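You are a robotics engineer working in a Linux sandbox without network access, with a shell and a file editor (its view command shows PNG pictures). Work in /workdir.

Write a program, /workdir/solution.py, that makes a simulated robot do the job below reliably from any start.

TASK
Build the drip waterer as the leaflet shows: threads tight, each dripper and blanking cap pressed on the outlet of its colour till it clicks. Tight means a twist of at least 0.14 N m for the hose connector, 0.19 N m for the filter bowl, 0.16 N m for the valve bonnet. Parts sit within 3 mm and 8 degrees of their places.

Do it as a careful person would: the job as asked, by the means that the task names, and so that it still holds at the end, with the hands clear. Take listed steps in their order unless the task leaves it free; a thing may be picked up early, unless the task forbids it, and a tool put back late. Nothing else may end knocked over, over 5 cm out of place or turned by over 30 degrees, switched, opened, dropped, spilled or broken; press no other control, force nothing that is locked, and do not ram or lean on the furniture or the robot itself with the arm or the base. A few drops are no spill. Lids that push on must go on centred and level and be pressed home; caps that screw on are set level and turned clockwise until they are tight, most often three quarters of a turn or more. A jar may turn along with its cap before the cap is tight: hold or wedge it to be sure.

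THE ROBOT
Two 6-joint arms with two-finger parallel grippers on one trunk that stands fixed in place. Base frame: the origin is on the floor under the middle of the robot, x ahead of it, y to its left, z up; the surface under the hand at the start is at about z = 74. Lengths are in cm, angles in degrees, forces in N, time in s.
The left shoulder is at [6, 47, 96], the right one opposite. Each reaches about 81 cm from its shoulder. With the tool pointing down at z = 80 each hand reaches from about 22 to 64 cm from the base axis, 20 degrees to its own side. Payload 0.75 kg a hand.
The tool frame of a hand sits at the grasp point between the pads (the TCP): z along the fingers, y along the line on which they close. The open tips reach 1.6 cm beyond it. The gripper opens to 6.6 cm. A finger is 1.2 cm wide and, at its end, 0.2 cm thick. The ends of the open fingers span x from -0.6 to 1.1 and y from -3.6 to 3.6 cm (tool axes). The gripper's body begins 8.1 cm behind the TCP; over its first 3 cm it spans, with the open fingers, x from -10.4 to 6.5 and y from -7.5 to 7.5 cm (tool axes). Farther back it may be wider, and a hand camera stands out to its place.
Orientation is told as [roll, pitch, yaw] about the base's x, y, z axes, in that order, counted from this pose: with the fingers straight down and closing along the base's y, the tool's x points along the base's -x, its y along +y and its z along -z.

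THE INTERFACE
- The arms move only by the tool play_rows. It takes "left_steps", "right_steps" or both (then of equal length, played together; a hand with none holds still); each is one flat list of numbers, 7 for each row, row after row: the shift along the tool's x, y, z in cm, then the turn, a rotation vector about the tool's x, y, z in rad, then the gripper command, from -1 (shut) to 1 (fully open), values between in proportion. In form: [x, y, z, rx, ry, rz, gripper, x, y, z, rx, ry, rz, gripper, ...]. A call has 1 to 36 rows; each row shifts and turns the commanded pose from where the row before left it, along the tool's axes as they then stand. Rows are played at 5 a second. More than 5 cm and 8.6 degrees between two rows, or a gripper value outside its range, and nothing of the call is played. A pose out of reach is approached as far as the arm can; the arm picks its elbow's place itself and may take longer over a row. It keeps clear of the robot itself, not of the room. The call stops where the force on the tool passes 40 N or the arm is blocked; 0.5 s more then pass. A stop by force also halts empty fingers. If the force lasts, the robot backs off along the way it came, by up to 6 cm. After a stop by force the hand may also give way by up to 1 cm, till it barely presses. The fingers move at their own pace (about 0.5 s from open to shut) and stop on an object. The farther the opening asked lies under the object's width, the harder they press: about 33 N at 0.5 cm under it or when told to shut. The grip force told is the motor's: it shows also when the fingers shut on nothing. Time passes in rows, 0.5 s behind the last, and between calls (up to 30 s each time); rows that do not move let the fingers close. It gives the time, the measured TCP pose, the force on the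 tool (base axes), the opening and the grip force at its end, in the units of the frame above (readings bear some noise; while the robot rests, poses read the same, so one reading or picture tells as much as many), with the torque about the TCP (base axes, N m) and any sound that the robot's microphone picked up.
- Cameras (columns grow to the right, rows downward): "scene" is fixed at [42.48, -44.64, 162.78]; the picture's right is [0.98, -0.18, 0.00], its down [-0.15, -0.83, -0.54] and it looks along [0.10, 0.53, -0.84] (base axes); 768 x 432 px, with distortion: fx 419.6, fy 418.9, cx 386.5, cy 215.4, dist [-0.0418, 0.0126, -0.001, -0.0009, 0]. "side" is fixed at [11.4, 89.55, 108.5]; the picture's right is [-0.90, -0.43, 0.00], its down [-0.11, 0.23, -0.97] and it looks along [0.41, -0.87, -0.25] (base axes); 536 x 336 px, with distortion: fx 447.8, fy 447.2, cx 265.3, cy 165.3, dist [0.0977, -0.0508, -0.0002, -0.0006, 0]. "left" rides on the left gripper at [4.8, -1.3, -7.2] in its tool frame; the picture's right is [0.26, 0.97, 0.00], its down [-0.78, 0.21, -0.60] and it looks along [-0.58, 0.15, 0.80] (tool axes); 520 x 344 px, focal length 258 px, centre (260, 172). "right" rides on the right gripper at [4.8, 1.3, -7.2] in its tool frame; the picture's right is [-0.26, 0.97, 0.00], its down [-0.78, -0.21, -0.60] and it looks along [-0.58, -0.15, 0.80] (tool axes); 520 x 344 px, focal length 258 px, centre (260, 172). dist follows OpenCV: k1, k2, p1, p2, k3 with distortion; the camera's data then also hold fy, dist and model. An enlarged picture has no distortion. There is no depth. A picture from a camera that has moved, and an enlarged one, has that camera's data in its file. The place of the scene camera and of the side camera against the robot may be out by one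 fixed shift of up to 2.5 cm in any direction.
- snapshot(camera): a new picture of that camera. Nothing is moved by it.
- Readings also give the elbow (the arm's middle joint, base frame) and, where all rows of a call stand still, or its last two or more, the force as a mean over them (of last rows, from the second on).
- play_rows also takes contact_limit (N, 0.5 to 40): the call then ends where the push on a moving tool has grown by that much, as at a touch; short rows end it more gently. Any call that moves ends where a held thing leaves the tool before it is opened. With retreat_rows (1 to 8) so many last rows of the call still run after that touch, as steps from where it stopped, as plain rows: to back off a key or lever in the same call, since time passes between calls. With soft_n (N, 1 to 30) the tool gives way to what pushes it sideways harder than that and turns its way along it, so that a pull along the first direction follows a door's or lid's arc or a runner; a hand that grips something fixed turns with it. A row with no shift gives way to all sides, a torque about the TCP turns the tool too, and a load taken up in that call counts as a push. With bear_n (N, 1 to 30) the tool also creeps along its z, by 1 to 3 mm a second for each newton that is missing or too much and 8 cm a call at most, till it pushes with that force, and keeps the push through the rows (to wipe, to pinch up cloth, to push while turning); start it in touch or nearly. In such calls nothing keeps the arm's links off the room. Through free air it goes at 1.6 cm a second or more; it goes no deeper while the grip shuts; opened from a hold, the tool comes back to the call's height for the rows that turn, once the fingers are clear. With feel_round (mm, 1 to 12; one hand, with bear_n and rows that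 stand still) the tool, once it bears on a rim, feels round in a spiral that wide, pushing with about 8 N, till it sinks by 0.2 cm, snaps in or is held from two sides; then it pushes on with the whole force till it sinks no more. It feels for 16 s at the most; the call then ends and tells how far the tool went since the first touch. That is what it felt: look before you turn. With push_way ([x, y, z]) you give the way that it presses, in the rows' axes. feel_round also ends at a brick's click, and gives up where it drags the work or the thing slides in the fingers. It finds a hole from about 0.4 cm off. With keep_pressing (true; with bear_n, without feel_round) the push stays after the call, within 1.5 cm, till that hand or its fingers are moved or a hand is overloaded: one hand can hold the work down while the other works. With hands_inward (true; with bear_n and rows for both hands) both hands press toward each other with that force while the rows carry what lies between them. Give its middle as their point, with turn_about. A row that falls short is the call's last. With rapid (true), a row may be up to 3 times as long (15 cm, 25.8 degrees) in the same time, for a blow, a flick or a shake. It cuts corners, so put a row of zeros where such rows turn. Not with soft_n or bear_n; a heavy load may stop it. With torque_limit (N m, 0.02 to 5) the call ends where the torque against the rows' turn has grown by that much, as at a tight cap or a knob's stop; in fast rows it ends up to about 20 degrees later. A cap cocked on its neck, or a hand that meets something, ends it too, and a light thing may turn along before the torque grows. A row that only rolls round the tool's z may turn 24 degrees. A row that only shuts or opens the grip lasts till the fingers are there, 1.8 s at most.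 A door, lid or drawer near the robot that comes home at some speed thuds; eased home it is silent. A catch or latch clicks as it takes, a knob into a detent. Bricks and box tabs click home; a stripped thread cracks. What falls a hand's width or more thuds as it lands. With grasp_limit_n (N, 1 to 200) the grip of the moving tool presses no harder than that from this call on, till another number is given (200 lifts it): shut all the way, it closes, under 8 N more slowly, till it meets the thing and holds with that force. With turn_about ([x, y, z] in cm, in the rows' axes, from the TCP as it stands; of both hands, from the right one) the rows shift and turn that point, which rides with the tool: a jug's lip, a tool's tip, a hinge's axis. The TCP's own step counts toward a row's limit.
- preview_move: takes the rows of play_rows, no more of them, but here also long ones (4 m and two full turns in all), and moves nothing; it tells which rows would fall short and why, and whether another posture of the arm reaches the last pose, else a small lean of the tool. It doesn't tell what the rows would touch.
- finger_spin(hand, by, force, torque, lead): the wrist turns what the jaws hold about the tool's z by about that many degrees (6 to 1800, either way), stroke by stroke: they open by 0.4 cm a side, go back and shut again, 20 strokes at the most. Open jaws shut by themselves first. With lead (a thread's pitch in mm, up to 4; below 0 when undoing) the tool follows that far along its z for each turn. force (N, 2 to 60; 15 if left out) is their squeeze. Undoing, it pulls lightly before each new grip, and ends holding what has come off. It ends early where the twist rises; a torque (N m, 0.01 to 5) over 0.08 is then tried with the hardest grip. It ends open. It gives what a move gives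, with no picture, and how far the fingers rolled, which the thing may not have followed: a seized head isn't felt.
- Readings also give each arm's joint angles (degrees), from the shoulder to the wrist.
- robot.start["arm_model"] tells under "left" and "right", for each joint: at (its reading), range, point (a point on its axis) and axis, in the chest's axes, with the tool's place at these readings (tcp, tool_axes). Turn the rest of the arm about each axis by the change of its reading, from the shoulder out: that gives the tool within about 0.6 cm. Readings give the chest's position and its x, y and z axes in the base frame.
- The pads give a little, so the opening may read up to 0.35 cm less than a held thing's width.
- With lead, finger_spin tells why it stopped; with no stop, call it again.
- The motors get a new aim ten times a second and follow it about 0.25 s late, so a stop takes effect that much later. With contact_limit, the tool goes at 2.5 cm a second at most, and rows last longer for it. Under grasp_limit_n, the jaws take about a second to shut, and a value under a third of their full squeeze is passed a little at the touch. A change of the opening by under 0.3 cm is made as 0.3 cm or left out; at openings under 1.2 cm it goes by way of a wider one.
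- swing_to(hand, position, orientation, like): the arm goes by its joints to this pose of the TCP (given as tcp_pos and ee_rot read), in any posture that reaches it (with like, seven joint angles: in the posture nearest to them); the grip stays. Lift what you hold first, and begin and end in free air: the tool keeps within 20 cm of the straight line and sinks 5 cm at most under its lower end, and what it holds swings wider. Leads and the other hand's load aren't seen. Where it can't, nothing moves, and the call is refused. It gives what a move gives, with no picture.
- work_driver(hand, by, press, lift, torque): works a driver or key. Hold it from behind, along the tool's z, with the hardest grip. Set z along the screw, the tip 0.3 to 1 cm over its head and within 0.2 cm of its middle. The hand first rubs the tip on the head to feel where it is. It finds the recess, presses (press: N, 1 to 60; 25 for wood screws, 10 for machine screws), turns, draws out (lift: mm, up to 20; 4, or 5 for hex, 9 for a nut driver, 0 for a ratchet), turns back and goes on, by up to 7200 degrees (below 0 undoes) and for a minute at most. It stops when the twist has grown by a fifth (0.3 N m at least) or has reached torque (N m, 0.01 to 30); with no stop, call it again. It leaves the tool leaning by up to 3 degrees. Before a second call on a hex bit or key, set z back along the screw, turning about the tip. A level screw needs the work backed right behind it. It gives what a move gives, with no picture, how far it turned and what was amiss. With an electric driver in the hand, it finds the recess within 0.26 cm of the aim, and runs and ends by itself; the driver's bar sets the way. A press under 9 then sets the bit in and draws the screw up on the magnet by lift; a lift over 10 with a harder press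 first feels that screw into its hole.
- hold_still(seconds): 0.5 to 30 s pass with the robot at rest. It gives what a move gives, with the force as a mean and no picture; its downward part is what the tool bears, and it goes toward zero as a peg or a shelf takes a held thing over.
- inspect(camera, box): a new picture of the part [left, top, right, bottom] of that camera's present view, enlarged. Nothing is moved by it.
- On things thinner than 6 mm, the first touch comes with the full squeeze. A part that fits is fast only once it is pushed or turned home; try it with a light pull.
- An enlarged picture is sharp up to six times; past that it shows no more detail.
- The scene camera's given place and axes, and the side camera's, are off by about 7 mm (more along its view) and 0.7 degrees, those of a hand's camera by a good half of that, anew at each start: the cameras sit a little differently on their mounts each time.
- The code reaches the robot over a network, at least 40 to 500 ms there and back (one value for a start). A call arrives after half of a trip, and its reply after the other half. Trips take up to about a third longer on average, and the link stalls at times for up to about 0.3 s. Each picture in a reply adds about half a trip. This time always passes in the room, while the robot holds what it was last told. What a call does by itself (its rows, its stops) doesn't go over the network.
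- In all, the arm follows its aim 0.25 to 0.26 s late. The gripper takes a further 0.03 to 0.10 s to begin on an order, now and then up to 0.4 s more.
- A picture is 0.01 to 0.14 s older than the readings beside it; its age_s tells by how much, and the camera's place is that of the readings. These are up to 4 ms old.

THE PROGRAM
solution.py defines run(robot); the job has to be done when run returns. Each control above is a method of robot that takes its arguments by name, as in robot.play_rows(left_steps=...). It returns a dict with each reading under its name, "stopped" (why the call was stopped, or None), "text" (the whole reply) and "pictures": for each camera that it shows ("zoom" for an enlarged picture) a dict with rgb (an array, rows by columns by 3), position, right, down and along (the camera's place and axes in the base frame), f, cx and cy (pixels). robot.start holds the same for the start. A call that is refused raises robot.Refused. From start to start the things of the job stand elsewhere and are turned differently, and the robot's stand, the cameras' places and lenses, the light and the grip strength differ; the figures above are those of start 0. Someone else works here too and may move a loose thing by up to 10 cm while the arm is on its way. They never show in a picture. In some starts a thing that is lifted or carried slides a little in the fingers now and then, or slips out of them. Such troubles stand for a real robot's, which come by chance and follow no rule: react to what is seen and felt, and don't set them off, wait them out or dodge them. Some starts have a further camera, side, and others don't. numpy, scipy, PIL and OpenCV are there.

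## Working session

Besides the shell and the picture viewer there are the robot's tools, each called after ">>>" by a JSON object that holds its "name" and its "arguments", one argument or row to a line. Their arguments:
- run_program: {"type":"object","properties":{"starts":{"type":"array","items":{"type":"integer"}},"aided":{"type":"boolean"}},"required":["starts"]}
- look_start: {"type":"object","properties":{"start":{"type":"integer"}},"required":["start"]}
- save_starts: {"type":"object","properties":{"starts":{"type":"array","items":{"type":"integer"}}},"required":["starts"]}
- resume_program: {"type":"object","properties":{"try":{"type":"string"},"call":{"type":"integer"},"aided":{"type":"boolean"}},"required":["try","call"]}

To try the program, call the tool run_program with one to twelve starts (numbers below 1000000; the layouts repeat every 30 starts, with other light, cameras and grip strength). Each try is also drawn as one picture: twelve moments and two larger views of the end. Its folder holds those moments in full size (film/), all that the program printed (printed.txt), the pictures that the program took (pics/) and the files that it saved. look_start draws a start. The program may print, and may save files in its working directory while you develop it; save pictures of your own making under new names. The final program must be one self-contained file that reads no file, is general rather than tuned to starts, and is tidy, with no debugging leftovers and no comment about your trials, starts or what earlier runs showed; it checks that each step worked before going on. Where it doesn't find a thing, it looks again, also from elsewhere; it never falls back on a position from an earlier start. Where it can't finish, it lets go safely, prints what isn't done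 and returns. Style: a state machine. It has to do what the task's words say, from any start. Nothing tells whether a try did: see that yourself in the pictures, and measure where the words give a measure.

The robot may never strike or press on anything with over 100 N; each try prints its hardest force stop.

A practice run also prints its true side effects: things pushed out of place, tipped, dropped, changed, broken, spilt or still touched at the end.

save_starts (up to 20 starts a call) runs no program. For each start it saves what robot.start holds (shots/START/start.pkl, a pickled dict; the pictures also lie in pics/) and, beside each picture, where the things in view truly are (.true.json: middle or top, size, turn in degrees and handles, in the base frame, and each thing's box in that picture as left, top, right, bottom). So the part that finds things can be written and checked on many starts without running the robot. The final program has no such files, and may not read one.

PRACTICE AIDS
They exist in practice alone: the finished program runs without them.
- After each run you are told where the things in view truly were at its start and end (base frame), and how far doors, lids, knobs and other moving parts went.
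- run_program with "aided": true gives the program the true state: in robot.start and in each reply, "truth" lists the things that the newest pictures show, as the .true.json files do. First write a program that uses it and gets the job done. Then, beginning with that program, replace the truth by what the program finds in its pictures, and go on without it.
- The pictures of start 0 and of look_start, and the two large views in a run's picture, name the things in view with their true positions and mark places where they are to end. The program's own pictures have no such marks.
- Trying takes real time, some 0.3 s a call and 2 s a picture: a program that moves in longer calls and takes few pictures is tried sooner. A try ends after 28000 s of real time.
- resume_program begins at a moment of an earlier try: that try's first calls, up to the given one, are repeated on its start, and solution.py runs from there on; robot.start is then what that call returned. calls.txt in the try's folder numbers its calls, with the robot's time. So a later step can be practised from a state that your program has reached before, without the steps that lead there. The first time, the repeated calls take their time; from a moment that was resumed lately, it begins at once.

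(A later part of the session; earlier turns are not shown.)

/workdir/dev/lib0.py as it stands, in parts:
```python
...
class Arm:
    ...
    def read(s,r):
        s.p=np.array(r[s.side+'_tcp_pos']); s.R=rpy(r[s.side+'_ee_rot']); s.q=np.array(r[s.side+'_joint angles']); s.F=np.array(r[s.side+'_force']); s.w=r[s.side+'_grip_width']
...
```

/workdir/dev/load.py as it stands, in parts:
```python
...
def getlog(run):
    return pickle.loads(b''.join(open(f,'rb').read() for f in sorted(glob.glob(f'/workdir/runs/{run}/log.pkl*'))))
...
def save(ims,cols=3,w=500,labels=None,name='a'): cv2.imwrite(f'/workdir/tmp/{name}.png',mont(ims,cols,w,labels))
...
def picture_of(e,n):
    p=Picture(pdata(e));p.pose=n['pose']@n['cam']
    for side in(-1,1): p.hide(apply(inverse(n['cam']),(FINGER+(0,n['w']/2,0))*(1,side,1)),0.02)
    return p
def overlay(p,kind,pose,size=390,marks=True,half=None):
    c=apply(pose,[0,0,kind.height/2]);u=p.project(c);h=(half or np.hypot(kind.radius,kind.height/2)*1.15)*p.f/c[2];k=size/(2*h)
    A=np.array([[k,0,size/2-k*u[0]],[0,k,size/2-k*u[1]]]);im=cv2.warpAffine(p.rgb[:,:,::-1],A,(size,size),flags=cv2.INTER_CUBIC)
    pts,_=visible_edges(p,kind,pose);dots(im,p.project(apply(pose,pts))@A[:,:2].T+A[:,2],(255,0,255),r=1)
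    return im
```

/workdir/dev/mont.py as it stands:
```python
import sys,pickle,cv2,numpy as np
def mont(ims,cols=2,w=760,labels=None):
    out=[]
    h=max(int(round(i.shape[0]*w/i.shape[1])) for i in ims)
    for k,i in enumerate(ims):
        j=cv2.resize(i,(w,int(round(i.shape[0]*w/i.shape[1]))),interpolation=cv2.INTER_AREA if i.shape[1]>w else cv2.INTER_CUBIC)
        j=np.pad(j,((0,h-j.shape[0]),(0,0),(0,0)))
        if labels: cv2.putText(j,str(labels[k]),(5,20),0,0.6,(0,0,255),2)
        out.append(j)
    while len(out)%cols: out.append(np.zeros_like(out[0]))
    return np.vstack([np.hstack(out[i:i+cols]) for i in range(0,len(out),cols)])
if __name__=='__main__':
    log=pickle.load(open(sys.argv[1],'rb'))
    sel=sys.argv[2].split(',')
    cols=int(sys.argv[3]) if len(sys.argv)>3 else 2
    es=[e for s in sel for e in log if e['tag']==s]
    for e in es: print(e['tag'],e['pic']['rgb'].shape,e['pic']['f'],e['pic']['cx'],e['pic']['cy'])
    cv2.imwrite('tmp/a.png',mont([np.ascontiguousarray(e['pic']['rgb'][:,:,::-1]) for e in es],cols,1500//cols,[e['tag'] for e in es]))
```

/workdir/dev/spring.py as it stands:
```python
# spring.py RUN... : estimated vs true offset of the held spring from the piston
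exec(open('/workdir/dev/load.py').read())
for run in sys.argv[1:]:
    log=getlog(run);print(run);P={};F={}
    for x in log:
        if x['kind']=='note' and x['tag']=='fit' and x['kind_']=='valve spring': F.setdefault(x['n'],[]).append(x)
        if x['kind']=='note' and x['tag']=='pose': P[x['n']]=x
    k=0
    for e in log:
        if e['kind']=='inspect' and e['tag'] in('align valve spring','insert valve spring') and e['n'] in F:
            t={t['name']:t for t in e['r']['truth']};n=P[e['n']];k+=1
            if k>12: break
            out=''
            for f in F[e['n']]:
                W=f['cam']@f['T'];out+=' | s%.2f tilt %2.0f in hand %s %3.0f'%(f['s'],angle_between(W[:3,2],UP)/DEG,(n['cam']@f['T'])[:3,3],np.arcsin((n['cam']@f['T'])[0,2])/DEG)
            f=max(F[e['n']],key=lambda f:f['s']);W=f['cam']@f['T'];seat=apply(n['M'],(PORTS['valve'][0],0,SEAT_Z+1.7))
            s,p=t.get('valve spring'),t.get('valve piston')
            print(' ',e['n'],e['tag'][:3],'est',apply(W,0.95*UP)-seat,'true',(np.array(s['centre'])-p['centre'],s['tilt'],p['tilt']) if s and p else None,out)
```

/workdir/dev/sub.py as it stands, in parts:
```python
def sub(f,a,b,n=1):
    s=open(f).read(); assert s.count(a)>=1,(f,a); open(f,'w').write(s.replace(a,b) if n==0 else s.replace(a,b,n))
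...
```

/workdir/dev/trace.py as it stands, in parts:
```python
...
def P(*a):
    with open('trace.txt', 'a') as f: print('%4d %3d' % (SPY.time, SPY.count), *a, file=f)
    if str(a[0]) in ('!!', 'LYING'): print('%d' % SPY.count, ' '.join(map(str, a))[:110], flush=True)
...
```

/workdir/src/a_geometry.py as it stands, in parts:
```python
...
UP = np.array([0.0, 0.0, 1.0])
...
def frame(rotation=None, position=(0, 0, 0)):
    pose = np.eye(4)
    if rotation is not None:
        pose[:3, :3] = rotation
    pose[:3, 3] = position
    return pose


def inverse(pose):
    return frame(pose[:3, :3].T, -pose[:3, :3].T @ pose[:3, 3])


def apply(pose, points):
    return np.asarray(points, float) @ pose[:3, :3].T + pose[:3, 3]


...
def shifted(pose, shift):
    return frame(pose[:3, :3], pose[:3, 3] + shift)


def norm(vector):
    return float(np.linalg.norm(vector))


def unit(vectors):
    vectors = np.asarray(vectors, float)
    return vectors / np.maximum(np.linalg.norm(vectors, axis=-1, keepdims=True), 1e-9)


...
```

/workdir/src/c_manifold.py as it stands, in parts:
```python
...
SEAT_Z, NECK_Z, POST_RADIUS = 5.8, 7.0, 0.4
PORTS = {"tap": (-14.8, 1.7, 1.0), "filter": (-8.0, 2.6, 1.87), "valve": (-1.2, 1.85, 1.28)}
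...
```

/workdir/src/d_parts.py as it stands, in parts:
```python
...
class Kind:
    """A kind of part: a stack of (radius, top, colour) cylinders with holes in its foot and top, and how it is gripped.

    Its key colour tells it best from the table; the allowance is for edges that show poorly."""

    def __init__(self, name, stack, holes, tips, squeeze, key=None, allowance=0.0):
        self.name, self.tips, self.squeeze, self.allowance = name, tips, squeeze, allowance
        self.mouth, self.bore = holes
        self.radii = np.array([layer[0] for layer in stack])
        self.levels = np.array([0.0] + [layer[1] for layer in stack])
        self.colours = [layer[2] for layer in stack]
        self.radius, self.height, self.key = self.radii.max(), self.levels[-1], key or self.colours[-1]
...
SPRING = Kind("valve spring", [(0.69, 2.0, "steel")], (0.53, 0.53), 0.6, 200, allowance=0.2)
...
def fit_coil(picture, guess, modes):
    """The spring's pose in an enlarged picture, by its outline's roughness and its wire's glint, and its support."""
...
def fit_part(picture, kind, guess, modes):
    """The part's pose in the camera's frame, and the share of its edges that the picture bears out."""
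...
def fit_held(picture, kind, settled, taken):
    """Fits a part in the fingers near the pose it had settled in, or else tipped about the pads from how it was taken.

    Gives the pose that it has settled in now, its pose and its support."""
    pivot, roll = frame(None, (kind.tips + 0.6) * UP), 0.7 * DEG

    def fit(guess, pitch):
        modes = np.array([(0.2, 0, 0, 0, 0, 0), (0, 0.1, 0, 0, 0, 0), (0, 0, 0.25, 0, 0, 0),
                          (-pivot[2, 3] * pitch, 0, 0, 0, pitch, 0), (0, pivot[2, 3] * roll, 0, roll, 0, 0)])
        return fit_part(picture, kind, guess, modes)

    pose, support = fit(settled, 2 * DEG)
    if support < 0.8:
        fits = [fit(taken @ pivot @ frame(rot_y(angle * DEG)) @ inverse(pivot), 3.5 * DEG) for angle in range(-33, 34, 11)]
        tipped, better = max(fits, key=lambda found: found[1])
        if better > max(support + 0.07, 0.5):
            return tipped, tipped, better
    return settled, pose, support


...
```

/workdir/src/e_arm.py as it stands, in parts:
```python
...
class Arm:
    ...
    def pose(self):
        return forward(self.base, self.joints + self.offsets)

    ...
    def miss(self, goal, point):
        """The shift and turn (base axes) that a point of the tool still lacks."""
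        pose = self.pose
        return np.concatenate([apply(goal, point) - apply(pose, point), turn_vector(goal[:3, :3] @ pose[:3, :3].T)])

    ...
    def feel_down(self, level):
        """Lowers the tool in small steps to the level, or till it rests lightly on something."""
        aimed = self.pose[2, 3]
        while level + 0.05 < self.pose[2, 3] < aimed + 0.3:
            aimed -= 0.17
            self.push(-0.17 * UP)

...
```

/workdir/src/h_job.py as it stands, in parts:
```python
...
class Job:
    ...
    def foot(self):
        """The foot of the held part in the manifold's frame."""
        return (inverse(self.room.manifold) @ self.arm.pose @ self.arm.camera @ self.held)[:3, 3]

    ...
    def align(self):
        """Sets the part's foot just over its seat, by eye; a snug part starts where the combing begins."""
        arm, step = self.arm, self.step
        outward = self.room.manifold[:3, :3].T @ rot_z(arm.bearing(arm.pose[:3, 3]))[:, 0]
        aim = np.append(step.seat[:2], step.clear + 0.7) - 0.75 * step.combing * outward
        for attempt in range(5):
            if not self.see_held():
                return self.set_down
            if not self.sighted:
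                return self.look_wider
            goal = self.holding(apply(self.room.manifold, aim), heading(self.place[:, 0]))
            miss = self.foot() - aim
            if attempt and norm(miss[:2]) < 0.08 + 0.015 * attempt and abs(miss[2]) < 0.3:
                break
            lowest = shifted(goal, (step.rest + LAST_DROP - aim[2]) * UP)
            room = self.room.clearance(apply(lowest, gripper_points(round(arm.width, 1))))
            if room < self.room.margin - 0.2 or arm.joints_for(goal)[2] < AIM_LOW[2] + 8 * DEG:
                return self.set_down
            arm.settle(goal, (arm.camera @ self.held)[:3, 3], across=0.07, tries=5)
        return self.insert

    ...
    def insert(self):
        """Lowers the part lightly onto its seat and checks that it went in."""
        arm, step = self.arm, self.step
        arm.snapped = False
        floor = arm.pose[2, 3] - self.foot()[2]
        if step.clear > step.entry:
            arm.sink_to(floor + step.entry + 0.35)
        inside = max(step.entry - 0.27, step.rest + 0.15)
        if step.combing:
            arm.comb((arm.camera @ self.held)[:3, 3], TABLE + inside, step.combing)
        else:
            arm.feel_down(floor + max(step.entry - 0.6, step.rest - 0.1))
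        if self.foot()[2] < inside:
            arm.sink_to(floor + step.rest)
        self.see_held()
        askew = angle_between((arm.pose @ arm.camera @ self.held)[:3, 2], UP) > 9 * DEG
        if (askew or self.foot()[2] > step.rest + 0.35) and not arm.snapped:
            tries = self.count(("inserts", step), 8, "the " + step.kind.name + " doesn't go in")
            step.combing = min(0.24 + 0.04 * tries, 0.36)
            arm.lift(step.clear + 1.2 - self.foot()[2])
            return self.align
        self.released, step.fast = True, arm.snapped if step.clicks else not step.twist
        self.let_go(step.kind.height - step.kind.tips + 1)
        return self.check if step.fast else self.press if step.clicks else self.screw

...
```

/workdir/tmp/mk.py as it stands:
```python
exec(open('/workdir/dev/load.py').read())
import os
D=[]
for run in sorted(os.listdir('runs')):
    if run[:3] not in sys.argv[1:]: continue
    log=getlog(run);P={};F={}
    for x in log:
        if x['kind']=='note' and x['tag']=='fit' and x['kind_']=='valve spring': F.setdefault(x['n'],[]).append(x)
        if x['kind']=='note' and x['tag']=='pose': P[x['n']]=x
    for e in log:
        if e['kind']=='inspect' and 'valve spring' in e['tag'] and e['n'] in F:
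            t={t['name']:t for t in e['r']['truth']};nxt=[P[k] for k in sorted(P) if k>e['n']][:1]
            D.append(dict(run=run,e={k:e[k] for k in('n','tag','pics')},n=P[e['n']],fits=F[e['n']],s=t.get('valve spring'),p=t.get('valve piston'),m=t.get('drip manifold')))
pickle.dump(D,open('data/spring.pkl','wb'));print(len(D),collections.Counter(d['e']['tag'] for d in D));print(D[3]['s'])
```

>>> {"name": "resume_program", "arguments": {
  "try": "035_start204",
  "call": 309,
  "aided": true
}}

```text
start 204: the program ran to its end; ended at 611 s after 73 calls; force stops 0; side effects: none; picture: runs/036_start204/film.png
truly, at the start (base frame, cm): drip manifold middle [54.7, 12.6, 77.5], turned -115.0 degrees; filter screen middle [44.4, 35.8, 76.6], turned -109.0 degrees; valve piston middle [63.3, 34.5, 75.7], turned -72.0 degrees; valve spring middle [68.4, 34.2, 75.0], turned -106.0 degrees; filter bowl middle [63.9, 42.4, 77.1], turned -104.0 degrees; valve bonnet middle [54.3, 48.4, 76.5], turned -65.0 degrees; hose connector middle [56.5, 35.6, 76.1], turned -72.0 degrees; blue dripper middle [54.9, -19.7, 75.5], turned -79.0 degrees; yellow dripper middle [37.3, -8.5, 75.5], turned -92.0 degrees; green dripper middle [47.6, -18.0, 75.5], turned -113.0 degrees; red dripper middle [61.2, -10.7, 75.5], turned -64.0 degrees; blanking cap middle [66.5, -9.5, 74.9], turned -124.0 degrees; blanking cap middle [56.6, -31.7, 74.9], turned -51.0 degrees
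truly, at the end (base frame, cm): drip manifold middle [44.7, 11.3, 77.5], turned -112.0 degrees; filter screen middle [47.7, 18.7, 82.4], turned -127.0 degrees; valve piston middle [45.1, 12.4, 81.5], turned -99.0 degrees; valve spring middle [45.1, 12.4, 83.2], turned -150.0 degrees; filter bowl middle [47.7, 18.8, 82.9], turned -137.0 degrees; valve bonnet middle [54.3, 48.4, 76.5], turned -65.0 degrees; hose connector middle [56.5, 35.6, 76.1], turned -72.0 degrees; blue dripper middle [54.9, -19.7, 75.5], turned -79.0 degrees; yellow dripper middle [37.3, -8.5, 75.5], turned -92.0 degrees; green dripper middle [47.6, -18.0, 75.5], turned -113.0 degrees; red dripper middle [61.2, -10.7, 75.5], turned -64.0 degrees; blanking cap middle [66.5, -9.5, 74.9], turned -124.0 degrees; blanking cap middle [56.6, -31.7, 74.9], turned -51.0 degrees; drip waterer leaflet middle [83.8, 16.3, 87.3], turned -92.0 degrees
left: 8 {'states': 44, 'surveys': 1, 'pulls': 1, 'lost': 1}
```

```bash
cd /workdir; cat runs/036_start204/trace.txt | cut -c1-260; python3 dev/spring.py 036_start204 2>&1 | tail -12
```

```text
   0 309 choose > approach valve spring -> seat tilt 20 az 9 at [68.06 35.11]
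 525 321 approach > take  / s0.86
 536 327 take > carry w 1.27 held-plan [ 0.21 -0.    0.14] set2:0.06
 543 330 carry > align 
 590 362 align > insert foot [ 0.11 -0.05  1.48] inhand [ 0.51  0.12 -0.09] [ 2.9 -0.1] F [-1.  1.  2.] s0.78 s0.68 s0.69 s0.72 s0.78 s0.78 s0.64 s0.64 m108/132 set5:0.09 s0.74 s0.65 s0.68 s0.72 s0.75 s0.74 s0.65 s0.63 m109/131 set2:0.06 s0.70 s0.73 s0.74 s0.7
 607 378 insert > check  s0.73 s0.69 s0.69 s0.63 s0.63 s0.71 s0.71 s0.59 m81/107
 610 382 check > tick_off  m103/129 s0.69 seen [ 0.04  0.02 -0.02]
 610 382 choose > approach valve bonnet -> seat tilt 0 az 0 at [53.76 49.18]
036_start204
  334 ali est [ 0.19 -0.01  4.18] true (array([ 0.3, -0.1,  4.1]), 0, 0)  | s0.78 tilt  1 in hand [0.05 0.12 2.28] -21 | s0.68 tilt 23 in hand [-0.26  0.08  2.46]   3 | s0.69 tilt 22 in hand [-0.22  0.06  2.43]   2 | s0.72 tilt 10 in hand [-0.3   0.15  2.89] -10 | s0.78 tilt  1 in hand [0.03 0.12 2.31] -20 | s0.78 tilt  2 in hand [0.04 0.11 2.3 ] -21 | s0.64 tilt 32 in hand [0.48 0.12 2.03] -52 | s0.64 tilt 33 in hand [0.51 0.12 2.  ] -53
  343 ali est [-0.1  -0.02  3.17] true (array([-0.3, -0.1,  3.3]), 1, 0)  | s0.74 tilt  3 in hand [0.03 0.12 2.44] -23 | s0.65 tilt 24 in hand [-0.25  0.08  2.43]   4 | s0.68 tilt 21 in hand [-0.04 -0.01  2.23]   0 | s0.72 tilt 11 in hand [-0.2   0.11  2.76] -10 | s0.75 tilt  3 in hand [0.01 0.13 2.48] -23 | s0.74 tilt  3 in hand [0.07 0.12 2.4 ] -24 | s0.65 tilt 20 in hand [0.45 0.13 2.19] -41 | s0.63 tilt 32 in hand [0.58 0.14 1.93] -53
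  349 ali est [-0.01  0.12  3.05] true (array([-0.3,  0.1,  3.4]), 4, 0)  | s0.70 tilt  1 in hand [0.07 0.12 2.32] -22 | s0.73 tilt 24 in hand [-0.05 -0.    2.23]   1 | s0.74 tilt 23 in hand [ 0.03 -0.04  2.18]  -1 | s0.76 tilt 12 in hand [-0.18  0.14  2.77] -11 | s0.71 tilt  0 in hand [0.05 0.12 2.4 ] -23 | s0.72 tilt  9 in hand [0.23 0.12 2.54] -32 | s0.73 tilt  9 in hand [0.22 0.11 2.58] -33 | s0.58 tilt 30 in hand [0.61 0.12 1.9 ] -53
  355 ali est [-0.01 -0.1   2.85] true (array([-0.2,  0. ,  3.2]), 2, 0)  | s0.68 tilt  1 in hand [0.04 0.12 2.32] -20 | s0.64 tilt 24 in hand [-0.24  0.07  2.47]   3 | s0.64 tilt 24 in hand [-0.22  0.06  2.46]   2 | s0.72 tilt 12 in hand [-0.22  0.12  2.82] -10 | s0.68 tilt  1 in hand [-0.    0.11  2.36] -20 | s0.71 tilt 11 in hand [0.08 0.17 2.79] -32 | s0.60 tilt 21 in hand [0.35 0.13 2.39] -42 | s0.58 tilt 32 in hand [0.59 0.11 1.94] -53
  362 ali est [-0.05 -0.11  3.13] true (array([-0.2, -0.1,  3.2]), 1, 0)  | s0.75 tilt  2 in hand [-0.    0.12  2.51] -23 | s0.66 tilt 24 in hand [-0.29  0.1   2.53]   3 | s0.69 tilt 20 in hand [-0.04  0.01  2.29]  -0 | s0.73 tilt 10 in hand [-0.17  0.14  2.81] -11 | s0.75 tilt  3 in hand [0.01 0.11 2.51] -23 | s0.75 tilt  3 in hand [0.01 0.12 2.52] -24 | s0.61 tilt 22 in hand [0.42 0.12 2.29] -42 | s0.64 tilt 33 in hand [0.6  0.13 1.93] -53
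  375 ins est [-0.03 -0.1   1.58] true (array([-0.1,  0. ,  1.7]), 1, 0)  | s0.73 tilt  3 in hand [-0.01  0.13  2.53] -23 | s0.69 tilt 24 in hand [-0.26  0.06  2.46]   4 | s0.69 tilt 24 in hand [-0.23  0.06  2.45]   3 | s0.63 tilt  9 in hand [-0.11  0.13  2.74] -11 | s0.63 tilt  9 in hand [-0.09  0.12  2.73] -12 | s0.71 tilt 11 in hand [0.17 0.1  2.64] -32 | s0.71 tilt 12 in hand [0.18 0.11 2.64] -32 | s0.59 tilt 32 in hand [0.48 0.09 2.11] -53
```

```bash
cd /workdir; rm -f tmp/a.png; cat > tmp/q4.py <<'E'
exec(open('/workdir/dev/load.py').read())
run=sys.argv[1];log=getlog(run);P={};F={};ims=[];L=[]
for x in log:
    if x['kind']=='note' and x['tag']=='fit' and x['kind_']=='valve spring': F.setdefault(x['n'],[]).append(x)
    if x['kind']=='note' and x['tag']=='pose': P[x['n']]=x
for e in log:
    if e['kind']=='inspect' and e['n'] in F and (len(sys.argv)<3 or str(e['n']) in sys.argv[2:]):
        p=picture_of(e,P[e['n']]);f=F[e['n']][0];ims.append(overlay(p,SPRING,f['T'],half=1.9));L.append('%d s%.2f'%(e['n'],f['s']))
save(ims,3,390,L)
E
python3 tmp/q4.py 036_start204 321 334 343 355 375 382
```

```text
(no output)
```

View /workdir/tmp/a.png

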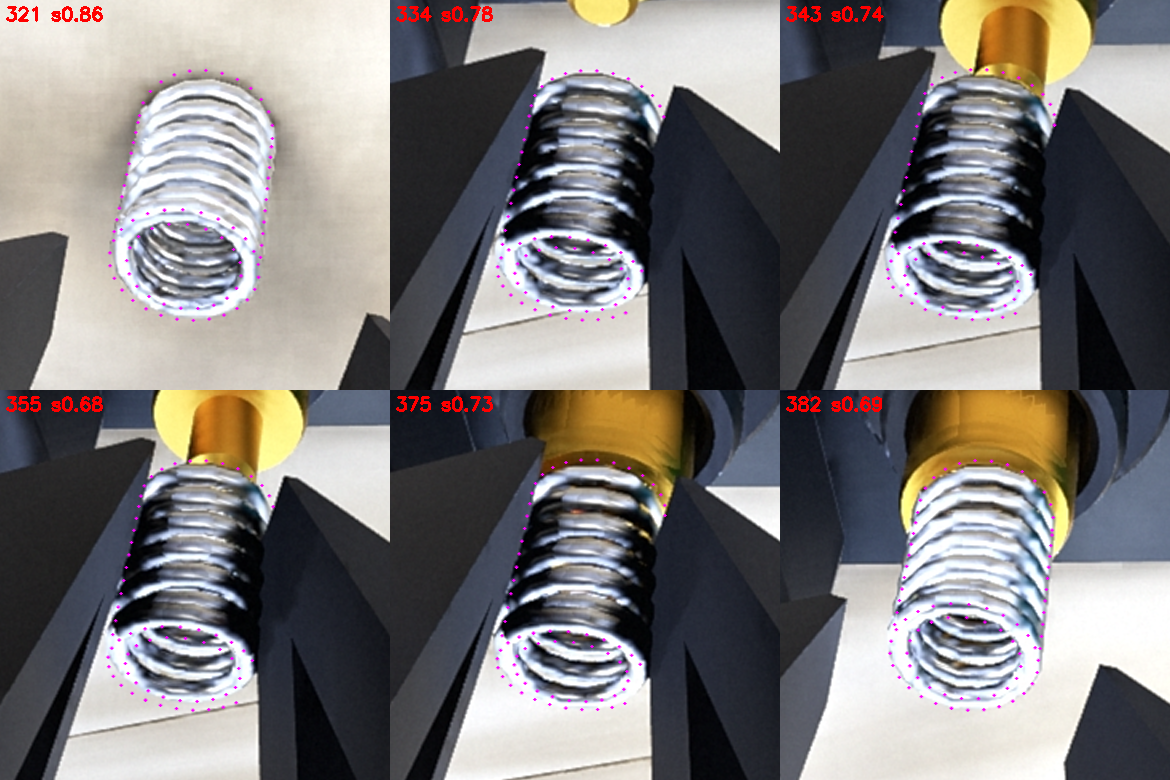

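```bash
cd /workdir; python3 tmp/mk.py 035 036 | cut -c1-200; cat > tmp/sp2.py <<'E'
exec(open('/workdir/dev/load.py').read())
D=pickle.load(open('data/spring.pkl','rb'))
def truth(d):
    seat=apply(d['n']['M'],(PORTS['valve'][0],0,SEAT_Z+1.7));return seat+np.array(d['s']['centre'])-d['p']['centre']
H=[d for d in D if d['e']['tag'].split()[0] in('align','insert') and d['p'] and d['p']['tilt']<2 and d['s'] and d['s']['tilt']<4]
if __name__=='__main__':
  print(len(H),collections.Counter(d['run'] for d in H))
  for d in H[::4]+H[-5:]:
    p=picture_of(d['e'],d['n']);T0=inverse(p.pose)@frame(None,truth(d)-UP);mid=apply(T0,UP);ray=unit(mid);a=unit(np.cross(ray,(1,0,0)));b=np.cross(ray,a)
    out=[]
    for t in np.arange(-0.5,0.51,0.125):
        G=shifted(T0,t*ray);modes=np.array([[*(0.12*a@G[:3,:3]),0,0,0],[*(0.12*b@G[:3,:3]),0,0,0],[0,0.02,0,0.02,0,0],[-0.02,0,0,0,0.02,0]])
        out.append(fit_coil(p,G,modes)[1]/0.72*100)
    out=np.array(out);print(d['run'],d['e']['n'],(out-out.max()).round().astype(int),int(out.max()))
E
python3 tmp/sp2.py
```

```text
214 Counter({'align valve spring': 102, 'approach valve spring': 38, 'insert valve spring': 28, 'set_down valve spring': 16, 'check valve spring': 15, 'recheck valve spring': 15})
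{'name': 'valve spring', 'centre': [46.7, 9.6, 84.8], 'size': [1.5, 1.5, 2.0], 'yaw': -132.0, 'tilt': 0, 'foot_top_z': [83.8, 85.8]}
86 Counter({'035_start204': 24, '035_start177': 10, '035_start179': 9, '035_start187': 7, '035_start198': 7, '035_start163': 6, '035_start178': 6, '036_start204': 5, '035_start184': 4, '035_start191': 4, '035_start175': 2, '035_start190': 2})
035_start163 497 [-32 -35 -24 -12  -4   0  -2  -8 -11] 103
035_start163 530 [-42 -30 -28 -17  -6  -1   0  -4 -12] 98
035_start177 679 [-12  -7  -5  -3   0  -1  -2  -3  -3] 106
035_start177 711 [-19 -14  -8  -5   0   0   0  -3  -6] 116
035_start177 790 [-25 -17 -10  -4  -2   0  -2  -9  -9] 124
035_start178 336 [-34 -24 -14  -4  -1   0  -5  -3  -4] 125
035_start179 296 [-19 -10  -3   0   0  -4  -8 -16 -21] 117
035_start179 323 [-17  -9  -3   0   0  -2  -7 -11 -15] 110
035_start179 705 [-14  -7  -2   0   0  -4  -2   0  -1] 100
035_start184 398 [-18 -13  -7  -1   0  -2  -4 -12 -14] 115
035_start187 396 [-17 -10  -5  -3   0   0  -4  -9  -8] 118
035_start190 362 [-25 -14  -5   0  -2  -3  -4  -3  -5] 116
035_start191 385 [-11  -9  -5   0   0  -5  -5  -7 -15] 116
035_start198 508 [-18 -13  -8  -3   0  -1  -5  -5 -10] 110
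035_start198 537 [-16 -11  -7  -3   0  -2  -2  -9 -12] 107
035_start204 352 [-20 -14  -6  -1  -2   0  -2  -7  -6] 104
035_start204 382 [-16 -11  -3   0  -1   0  -1  -6 -11] 101
035_start204 782 [-36 -26 -20 -12  -8  -3  -1  -3   0] 104
035_start204 897 [-23 -20 -13  -9  -9  -4  -1   0  -1] 104
035_start204 1009 [-26 -23 -14  -9  -4  -3  -3   0  -3] 109
035_start204 1039 [-34 -29 -22 -16 -12  -7  -7  -2   0] 111
036_start204 362 [-26 -18 -12 -10  -3   0   0  -2  -3] 107
036_start204 334 [-14  -5  -2   0  -2  -2  -5  -7  -8] 111
036_start204 343 [-26 -19 -14  -8  -4   0   0  -2  -4] 106
036_start204 355 [-20 -15 -10  -4  -4   0  -2  -3  -5] 101
036_start204 362 [-26 -18 -12 -10  -3   0   0  -2  -3] 107
036_start204 375 [-28 -19 -10  -3  -1   0   0  -3 -10] 103
```

```bash
cd /workdir; cat > tmp/sp3.py <<'E'
exec(open('/workdir/tmp/sp2.py').read().split("if __name__")[0])
for d in D:
    tag=d['e']['tag'].split()[0]
    if tag not in('check','recheck','approach'): continue
    p=picture_of(d['e'],d['n']);f=d['fits'][0];T,s=fit_part(p,SPRING,f['guess'],f['modes']);W=p.pose@T;G=p.pose@f['guess']
    t=d['s'];rel=np.array(t['centre'])-d['p']['centre']-1.7*UP if t and d['p'] and tag!='approach' else None
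    if tag=='approach' and t and t['tilt']>45: continue
    print(d['run'][2:],d['e']['n'],tag[:5],'%dpx'%(p.f/T[2,3]),'s%.2f'%s,(W-G)[:3,3],'true',rel,t and t['tilt'],d['p'] and d['p']['tilt'])
E
python3 tmp/sp3.py | sort -k3,3 -s | cut -c1-120
```

```text
5_start125 447 appro 60px s0.92 [-0.15 -0.02 -0.02] true None 0 34
5_start125 487 appro 61px s0.91 [-0.11 -0.   -0.02] true None 0 34
5_start163 481 appro 62px s0.89 [-0.03  0.12  0.07] true None 0 0
5_start175 335 appro 61px s0.74 [-0.08  0.08  0.08] true None 0 0
5_start177 665 appro 60px s0.95 [0.02 0.03 0.01] true None 0 0
5_start177 760 appro 60px s0.96 [ 0.03  0.07 -0.03] true None 0 0
5_start178 306 appro 63px s0.83 [-0.21  0.05  0.2 ] true None 0 0
5_start179 282 appro 64px s0.89 [-0.38  0.02  0.12] true None 0 0
5_start179 671 appro 60px s0.90 [-0.    0.01  0.02] true None 0 0
5_start184 367 appro 59px s0.96 [ 0.01  0.04 -0.09] true None 0 0
5_start187 351 appro 62px s1.00 [-0.22  0.01  0.05] true None 0 0
5_start190 348 appro 60px s0.91 [-0.02 -0.03 -0.09] true None 0 0
5_start191 355 appro 59px s0.91 [-0.06 -0.07 -0.13] true None 0 0
5_start198 479 appro 60px s0.91 [ 0.03  0.01 -0.11] true None 0 0
5_start204 321 appro 61px s0.90 [-0.05  0.03 -0.09] true None 0 0
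5_start204 755 appro 60px s0.70 [ 0.07  0.02 -0.08] true None 0 0
5_start204 873 appro 60px s0.69 [-0.    0.03 -0.08] true None 0 0
5_start204 997 appro 59px s0.78 [-0.03  0.11 -0.28] true None 0 0
6_start204 321 appro 62px s0.86 [-0.3  -0.03  0.16] true None 0 0
5_start125 566 check 62px s0.34 [-0.76  0.89 -0.14] true [-4.   6.3 -6.8] 180 52
5_start163 568 check 61px s0.87 [ 0.06 -0.03 -0.01] true [ 0.  -0.1  0. ] 0 0
5_start175 386 check 59px s0.86 [-0.   -0.02 -0.07] true [0. 0. 0.] 0 0
5_start177 816 check 63px s0.46 [-0.54  0.37  0.15] true [-0.3  0.2  0.4] 28 0
5_start178 374 check 61px s0.83 [ 0.02 -0.02  0.04] true [0.1 0.1 0. ] 0 0
5_start179 374 check 63px s0.06 [-0.28  0.36 -0.17] true [-11.7   7.3  -8.5] 90 0
5_start179 723 check 61px s0.91 [ 0.02 -0.05  0.17] true [0.1 0.  0. ] 0 0
5_start184 419 check 60px s0.72 [-0.1   0.02  0.06] true [0. 0. 0.] 0 0
5_start187 452 check 62px s0.96 [-0.04  0.07  0.1 ] true [0. 0. 0.] 0 0
5_start190 390 check 61px s0.89 [-0.04  0.07 -0.01] true [0. 0. 0.] 0 0
5_start191 407 check 61px s0.69 [-0.03  0.06  0.27] true [0. 0. 0.] 0 0
5_start198 554 check 60px s0.75 [ 0.04 -0.02  0.03] true [0.  0.1 0. ] 0 0
5_start204 445 check 65px s0.11 [-0.72  0.87 -0.27] true [-14.2  11.9  -8.5] 90 0
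5_start204 1054 check 64px s0.26 [-0.97  0.98  0.  ] true [-8.4  9.9 -8.5] 90 0
6_start204 382 check 61px s0.69 [ 0.   -0.05 -0.02] true [0. 0. 0.] 0 0
5_start125 573 reche 65px s0.30 [-0.88  1.07  0.04] true [-4.   6.3 -6.8] 180 52
5_start125 579 reche 64px s0.28 [-1.15  0.52 -0.19] true [-4.   6.3 -6.8] 180 52
5_start125 585 reche 64px s0.21 [-0.08  1.19 -0.17] true [-4.   6.3 -6.8] 180 52
5_start177 822 reche 65px s0.49 [-0.82  0.53  0.57] true [-0.3  0.2  0.4] 28 0
5_start177 827 reche 64px s0.52 [-0.58  0.44  0.2 ] true [-0.3  0.2  0.4] 28 0
5_start177 832 reche 64px s0.48 [-0.6   0.29  0.14] true [-0.3  0.2  0.4] 28 0
5_start179 381 reche 63px s0.17 [-0.48  0.96 -0.28] true [-11.7   7.3  -8.5] 90 0
5_start179 387 reche 63px s0.24 [-1.11 -0.47 -0.37] true [-11.7   7.3  -8.5] 90 0
5_start179 393 reche 61px s0.11 [ 0.29 -0.1   0.14] true [-11.7   7.3  -8.5] 90 0
5_start204 451 reche 65px s0.26 [-0.86  1.04 -0.16] true [-14.2  11.9  -8.5] 90 0
5_start204 456 reche 65px s0.26 [-1.25 -0.38 -0.14] true [-14.2  11.9  -8.5] 90 0
5_start204 461 reche 65px s0.30 [-0.27  1.38 -0.03] true [-14.2  11.9  -8.5] 90 0
5_start204 1060 reche 63px s0.15 [-0.52  0.75 -0.25] true [-8.4  9.9 -8.5] 90 0
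5_start204 1065 reche 65px s0.29 [-1.44 -0.36 -0.33] true [-8.4  9.9 -8.5] 90 0
5_start204 1070 reche 65px s0.28 [-0.29  1.4  -0.04] true [-8.4  9.9 -8.5] 90 0
```

```bash
cd /workdir; cat > tmp/e.py <<'E'
exec(open('dev/sub.py').read())
f='src/h_job.py'
sub('src/d_parts.py','if better > max(support + 0.07, 0.5):','if better > max(support + 0.07 + 0.4 * kind.allowance, 0.5):')
sub('src/d_parts.py','the allowance is for edges that show poorly.','the allowance is for edges that show poorly, and so place it less well.')
sub(f,'''            if attempt and norm(miss[:2]) < 0.08 + 0.015 * attempt and abs(miss[2]) < 0.3:''','''            if attempt and norm(miss[:2]) < 0.08 + 0.015 * attempt + 0.25 * step.kind.allowance and abs(miss[2]) < 0.3:''')
sub(f,'''        inside = max(step.entry - 0.27, step.rest + 0.15)
''','''        inside = max(step.entry - 0.27 - step.kind.allowance, step.rest + 0.15)
''')
sub(f,'self.foot()[2] > step.rest + 0.35) and','self.foot()[2] > step.rest + 0.35 + step.kind.allowance) and')
sub(f,'arm.feel_down(floor + max(step.entry - 0.6, step.rest - 0.1))','arm.feel_down(floor + max(inside - 0.3, step.rest - 0.1))')
E
python3 tmp/e.py; grep -n "feel_down(floor" -B8 -A12 src/h_job.py | head -40; dev/build.sh dev/harness.py dev/trace.py
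```

```text
453-        arm.snapped = False
454-        floor = arm.pose[2, 3] - self.foot()[2]
455-        if step.clear > step.entry:
456-            arm.sink_to(floor + step.entry + 0.35)
457-        inside = max(step.entry - 0.27 - step.kind.allowance, step.rest + 0.15)
458-        if step.combing:
459-            arm.comb((arm.camera @ self.held)[:3, 3], TABLE + inside, step.combing)
460-        else:
461:            arm.feel_down(floor + max(inside - 0.3, step.rest - 0.1))
462-        if self.foot()[2] < inside:
463-            arm.sink_to(floor + step.rest)
464-        self.see_held()
465-        askew = angle_between((arm.pose @ arm.camera @ self.held)[:3, 2], UP) > 9 * DEG
466-        if (askew or self.foot()[2] > step.rest + 0.35 + step.kind.allowance) and not arm.snapped:
467-            tries = self.count(("inserts", step), 8, "the " + step.kind.name + " doesn't go in")
468-            step.combing = min(0.24 + 0.04 * tries, 0.36)
469-            arm.lift(step.clear + 1.2 - self.foot()[2])
470-            return self.align
471-        self.released, step.fast = True, arm.snapped if step.clicks else not step.twist
472-        self.let_go(step.kind.height - step.kind.tips + 1)
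473-        return self.check if step.fast else self.press if step.clicks else self.screw
2434 solution.py
```

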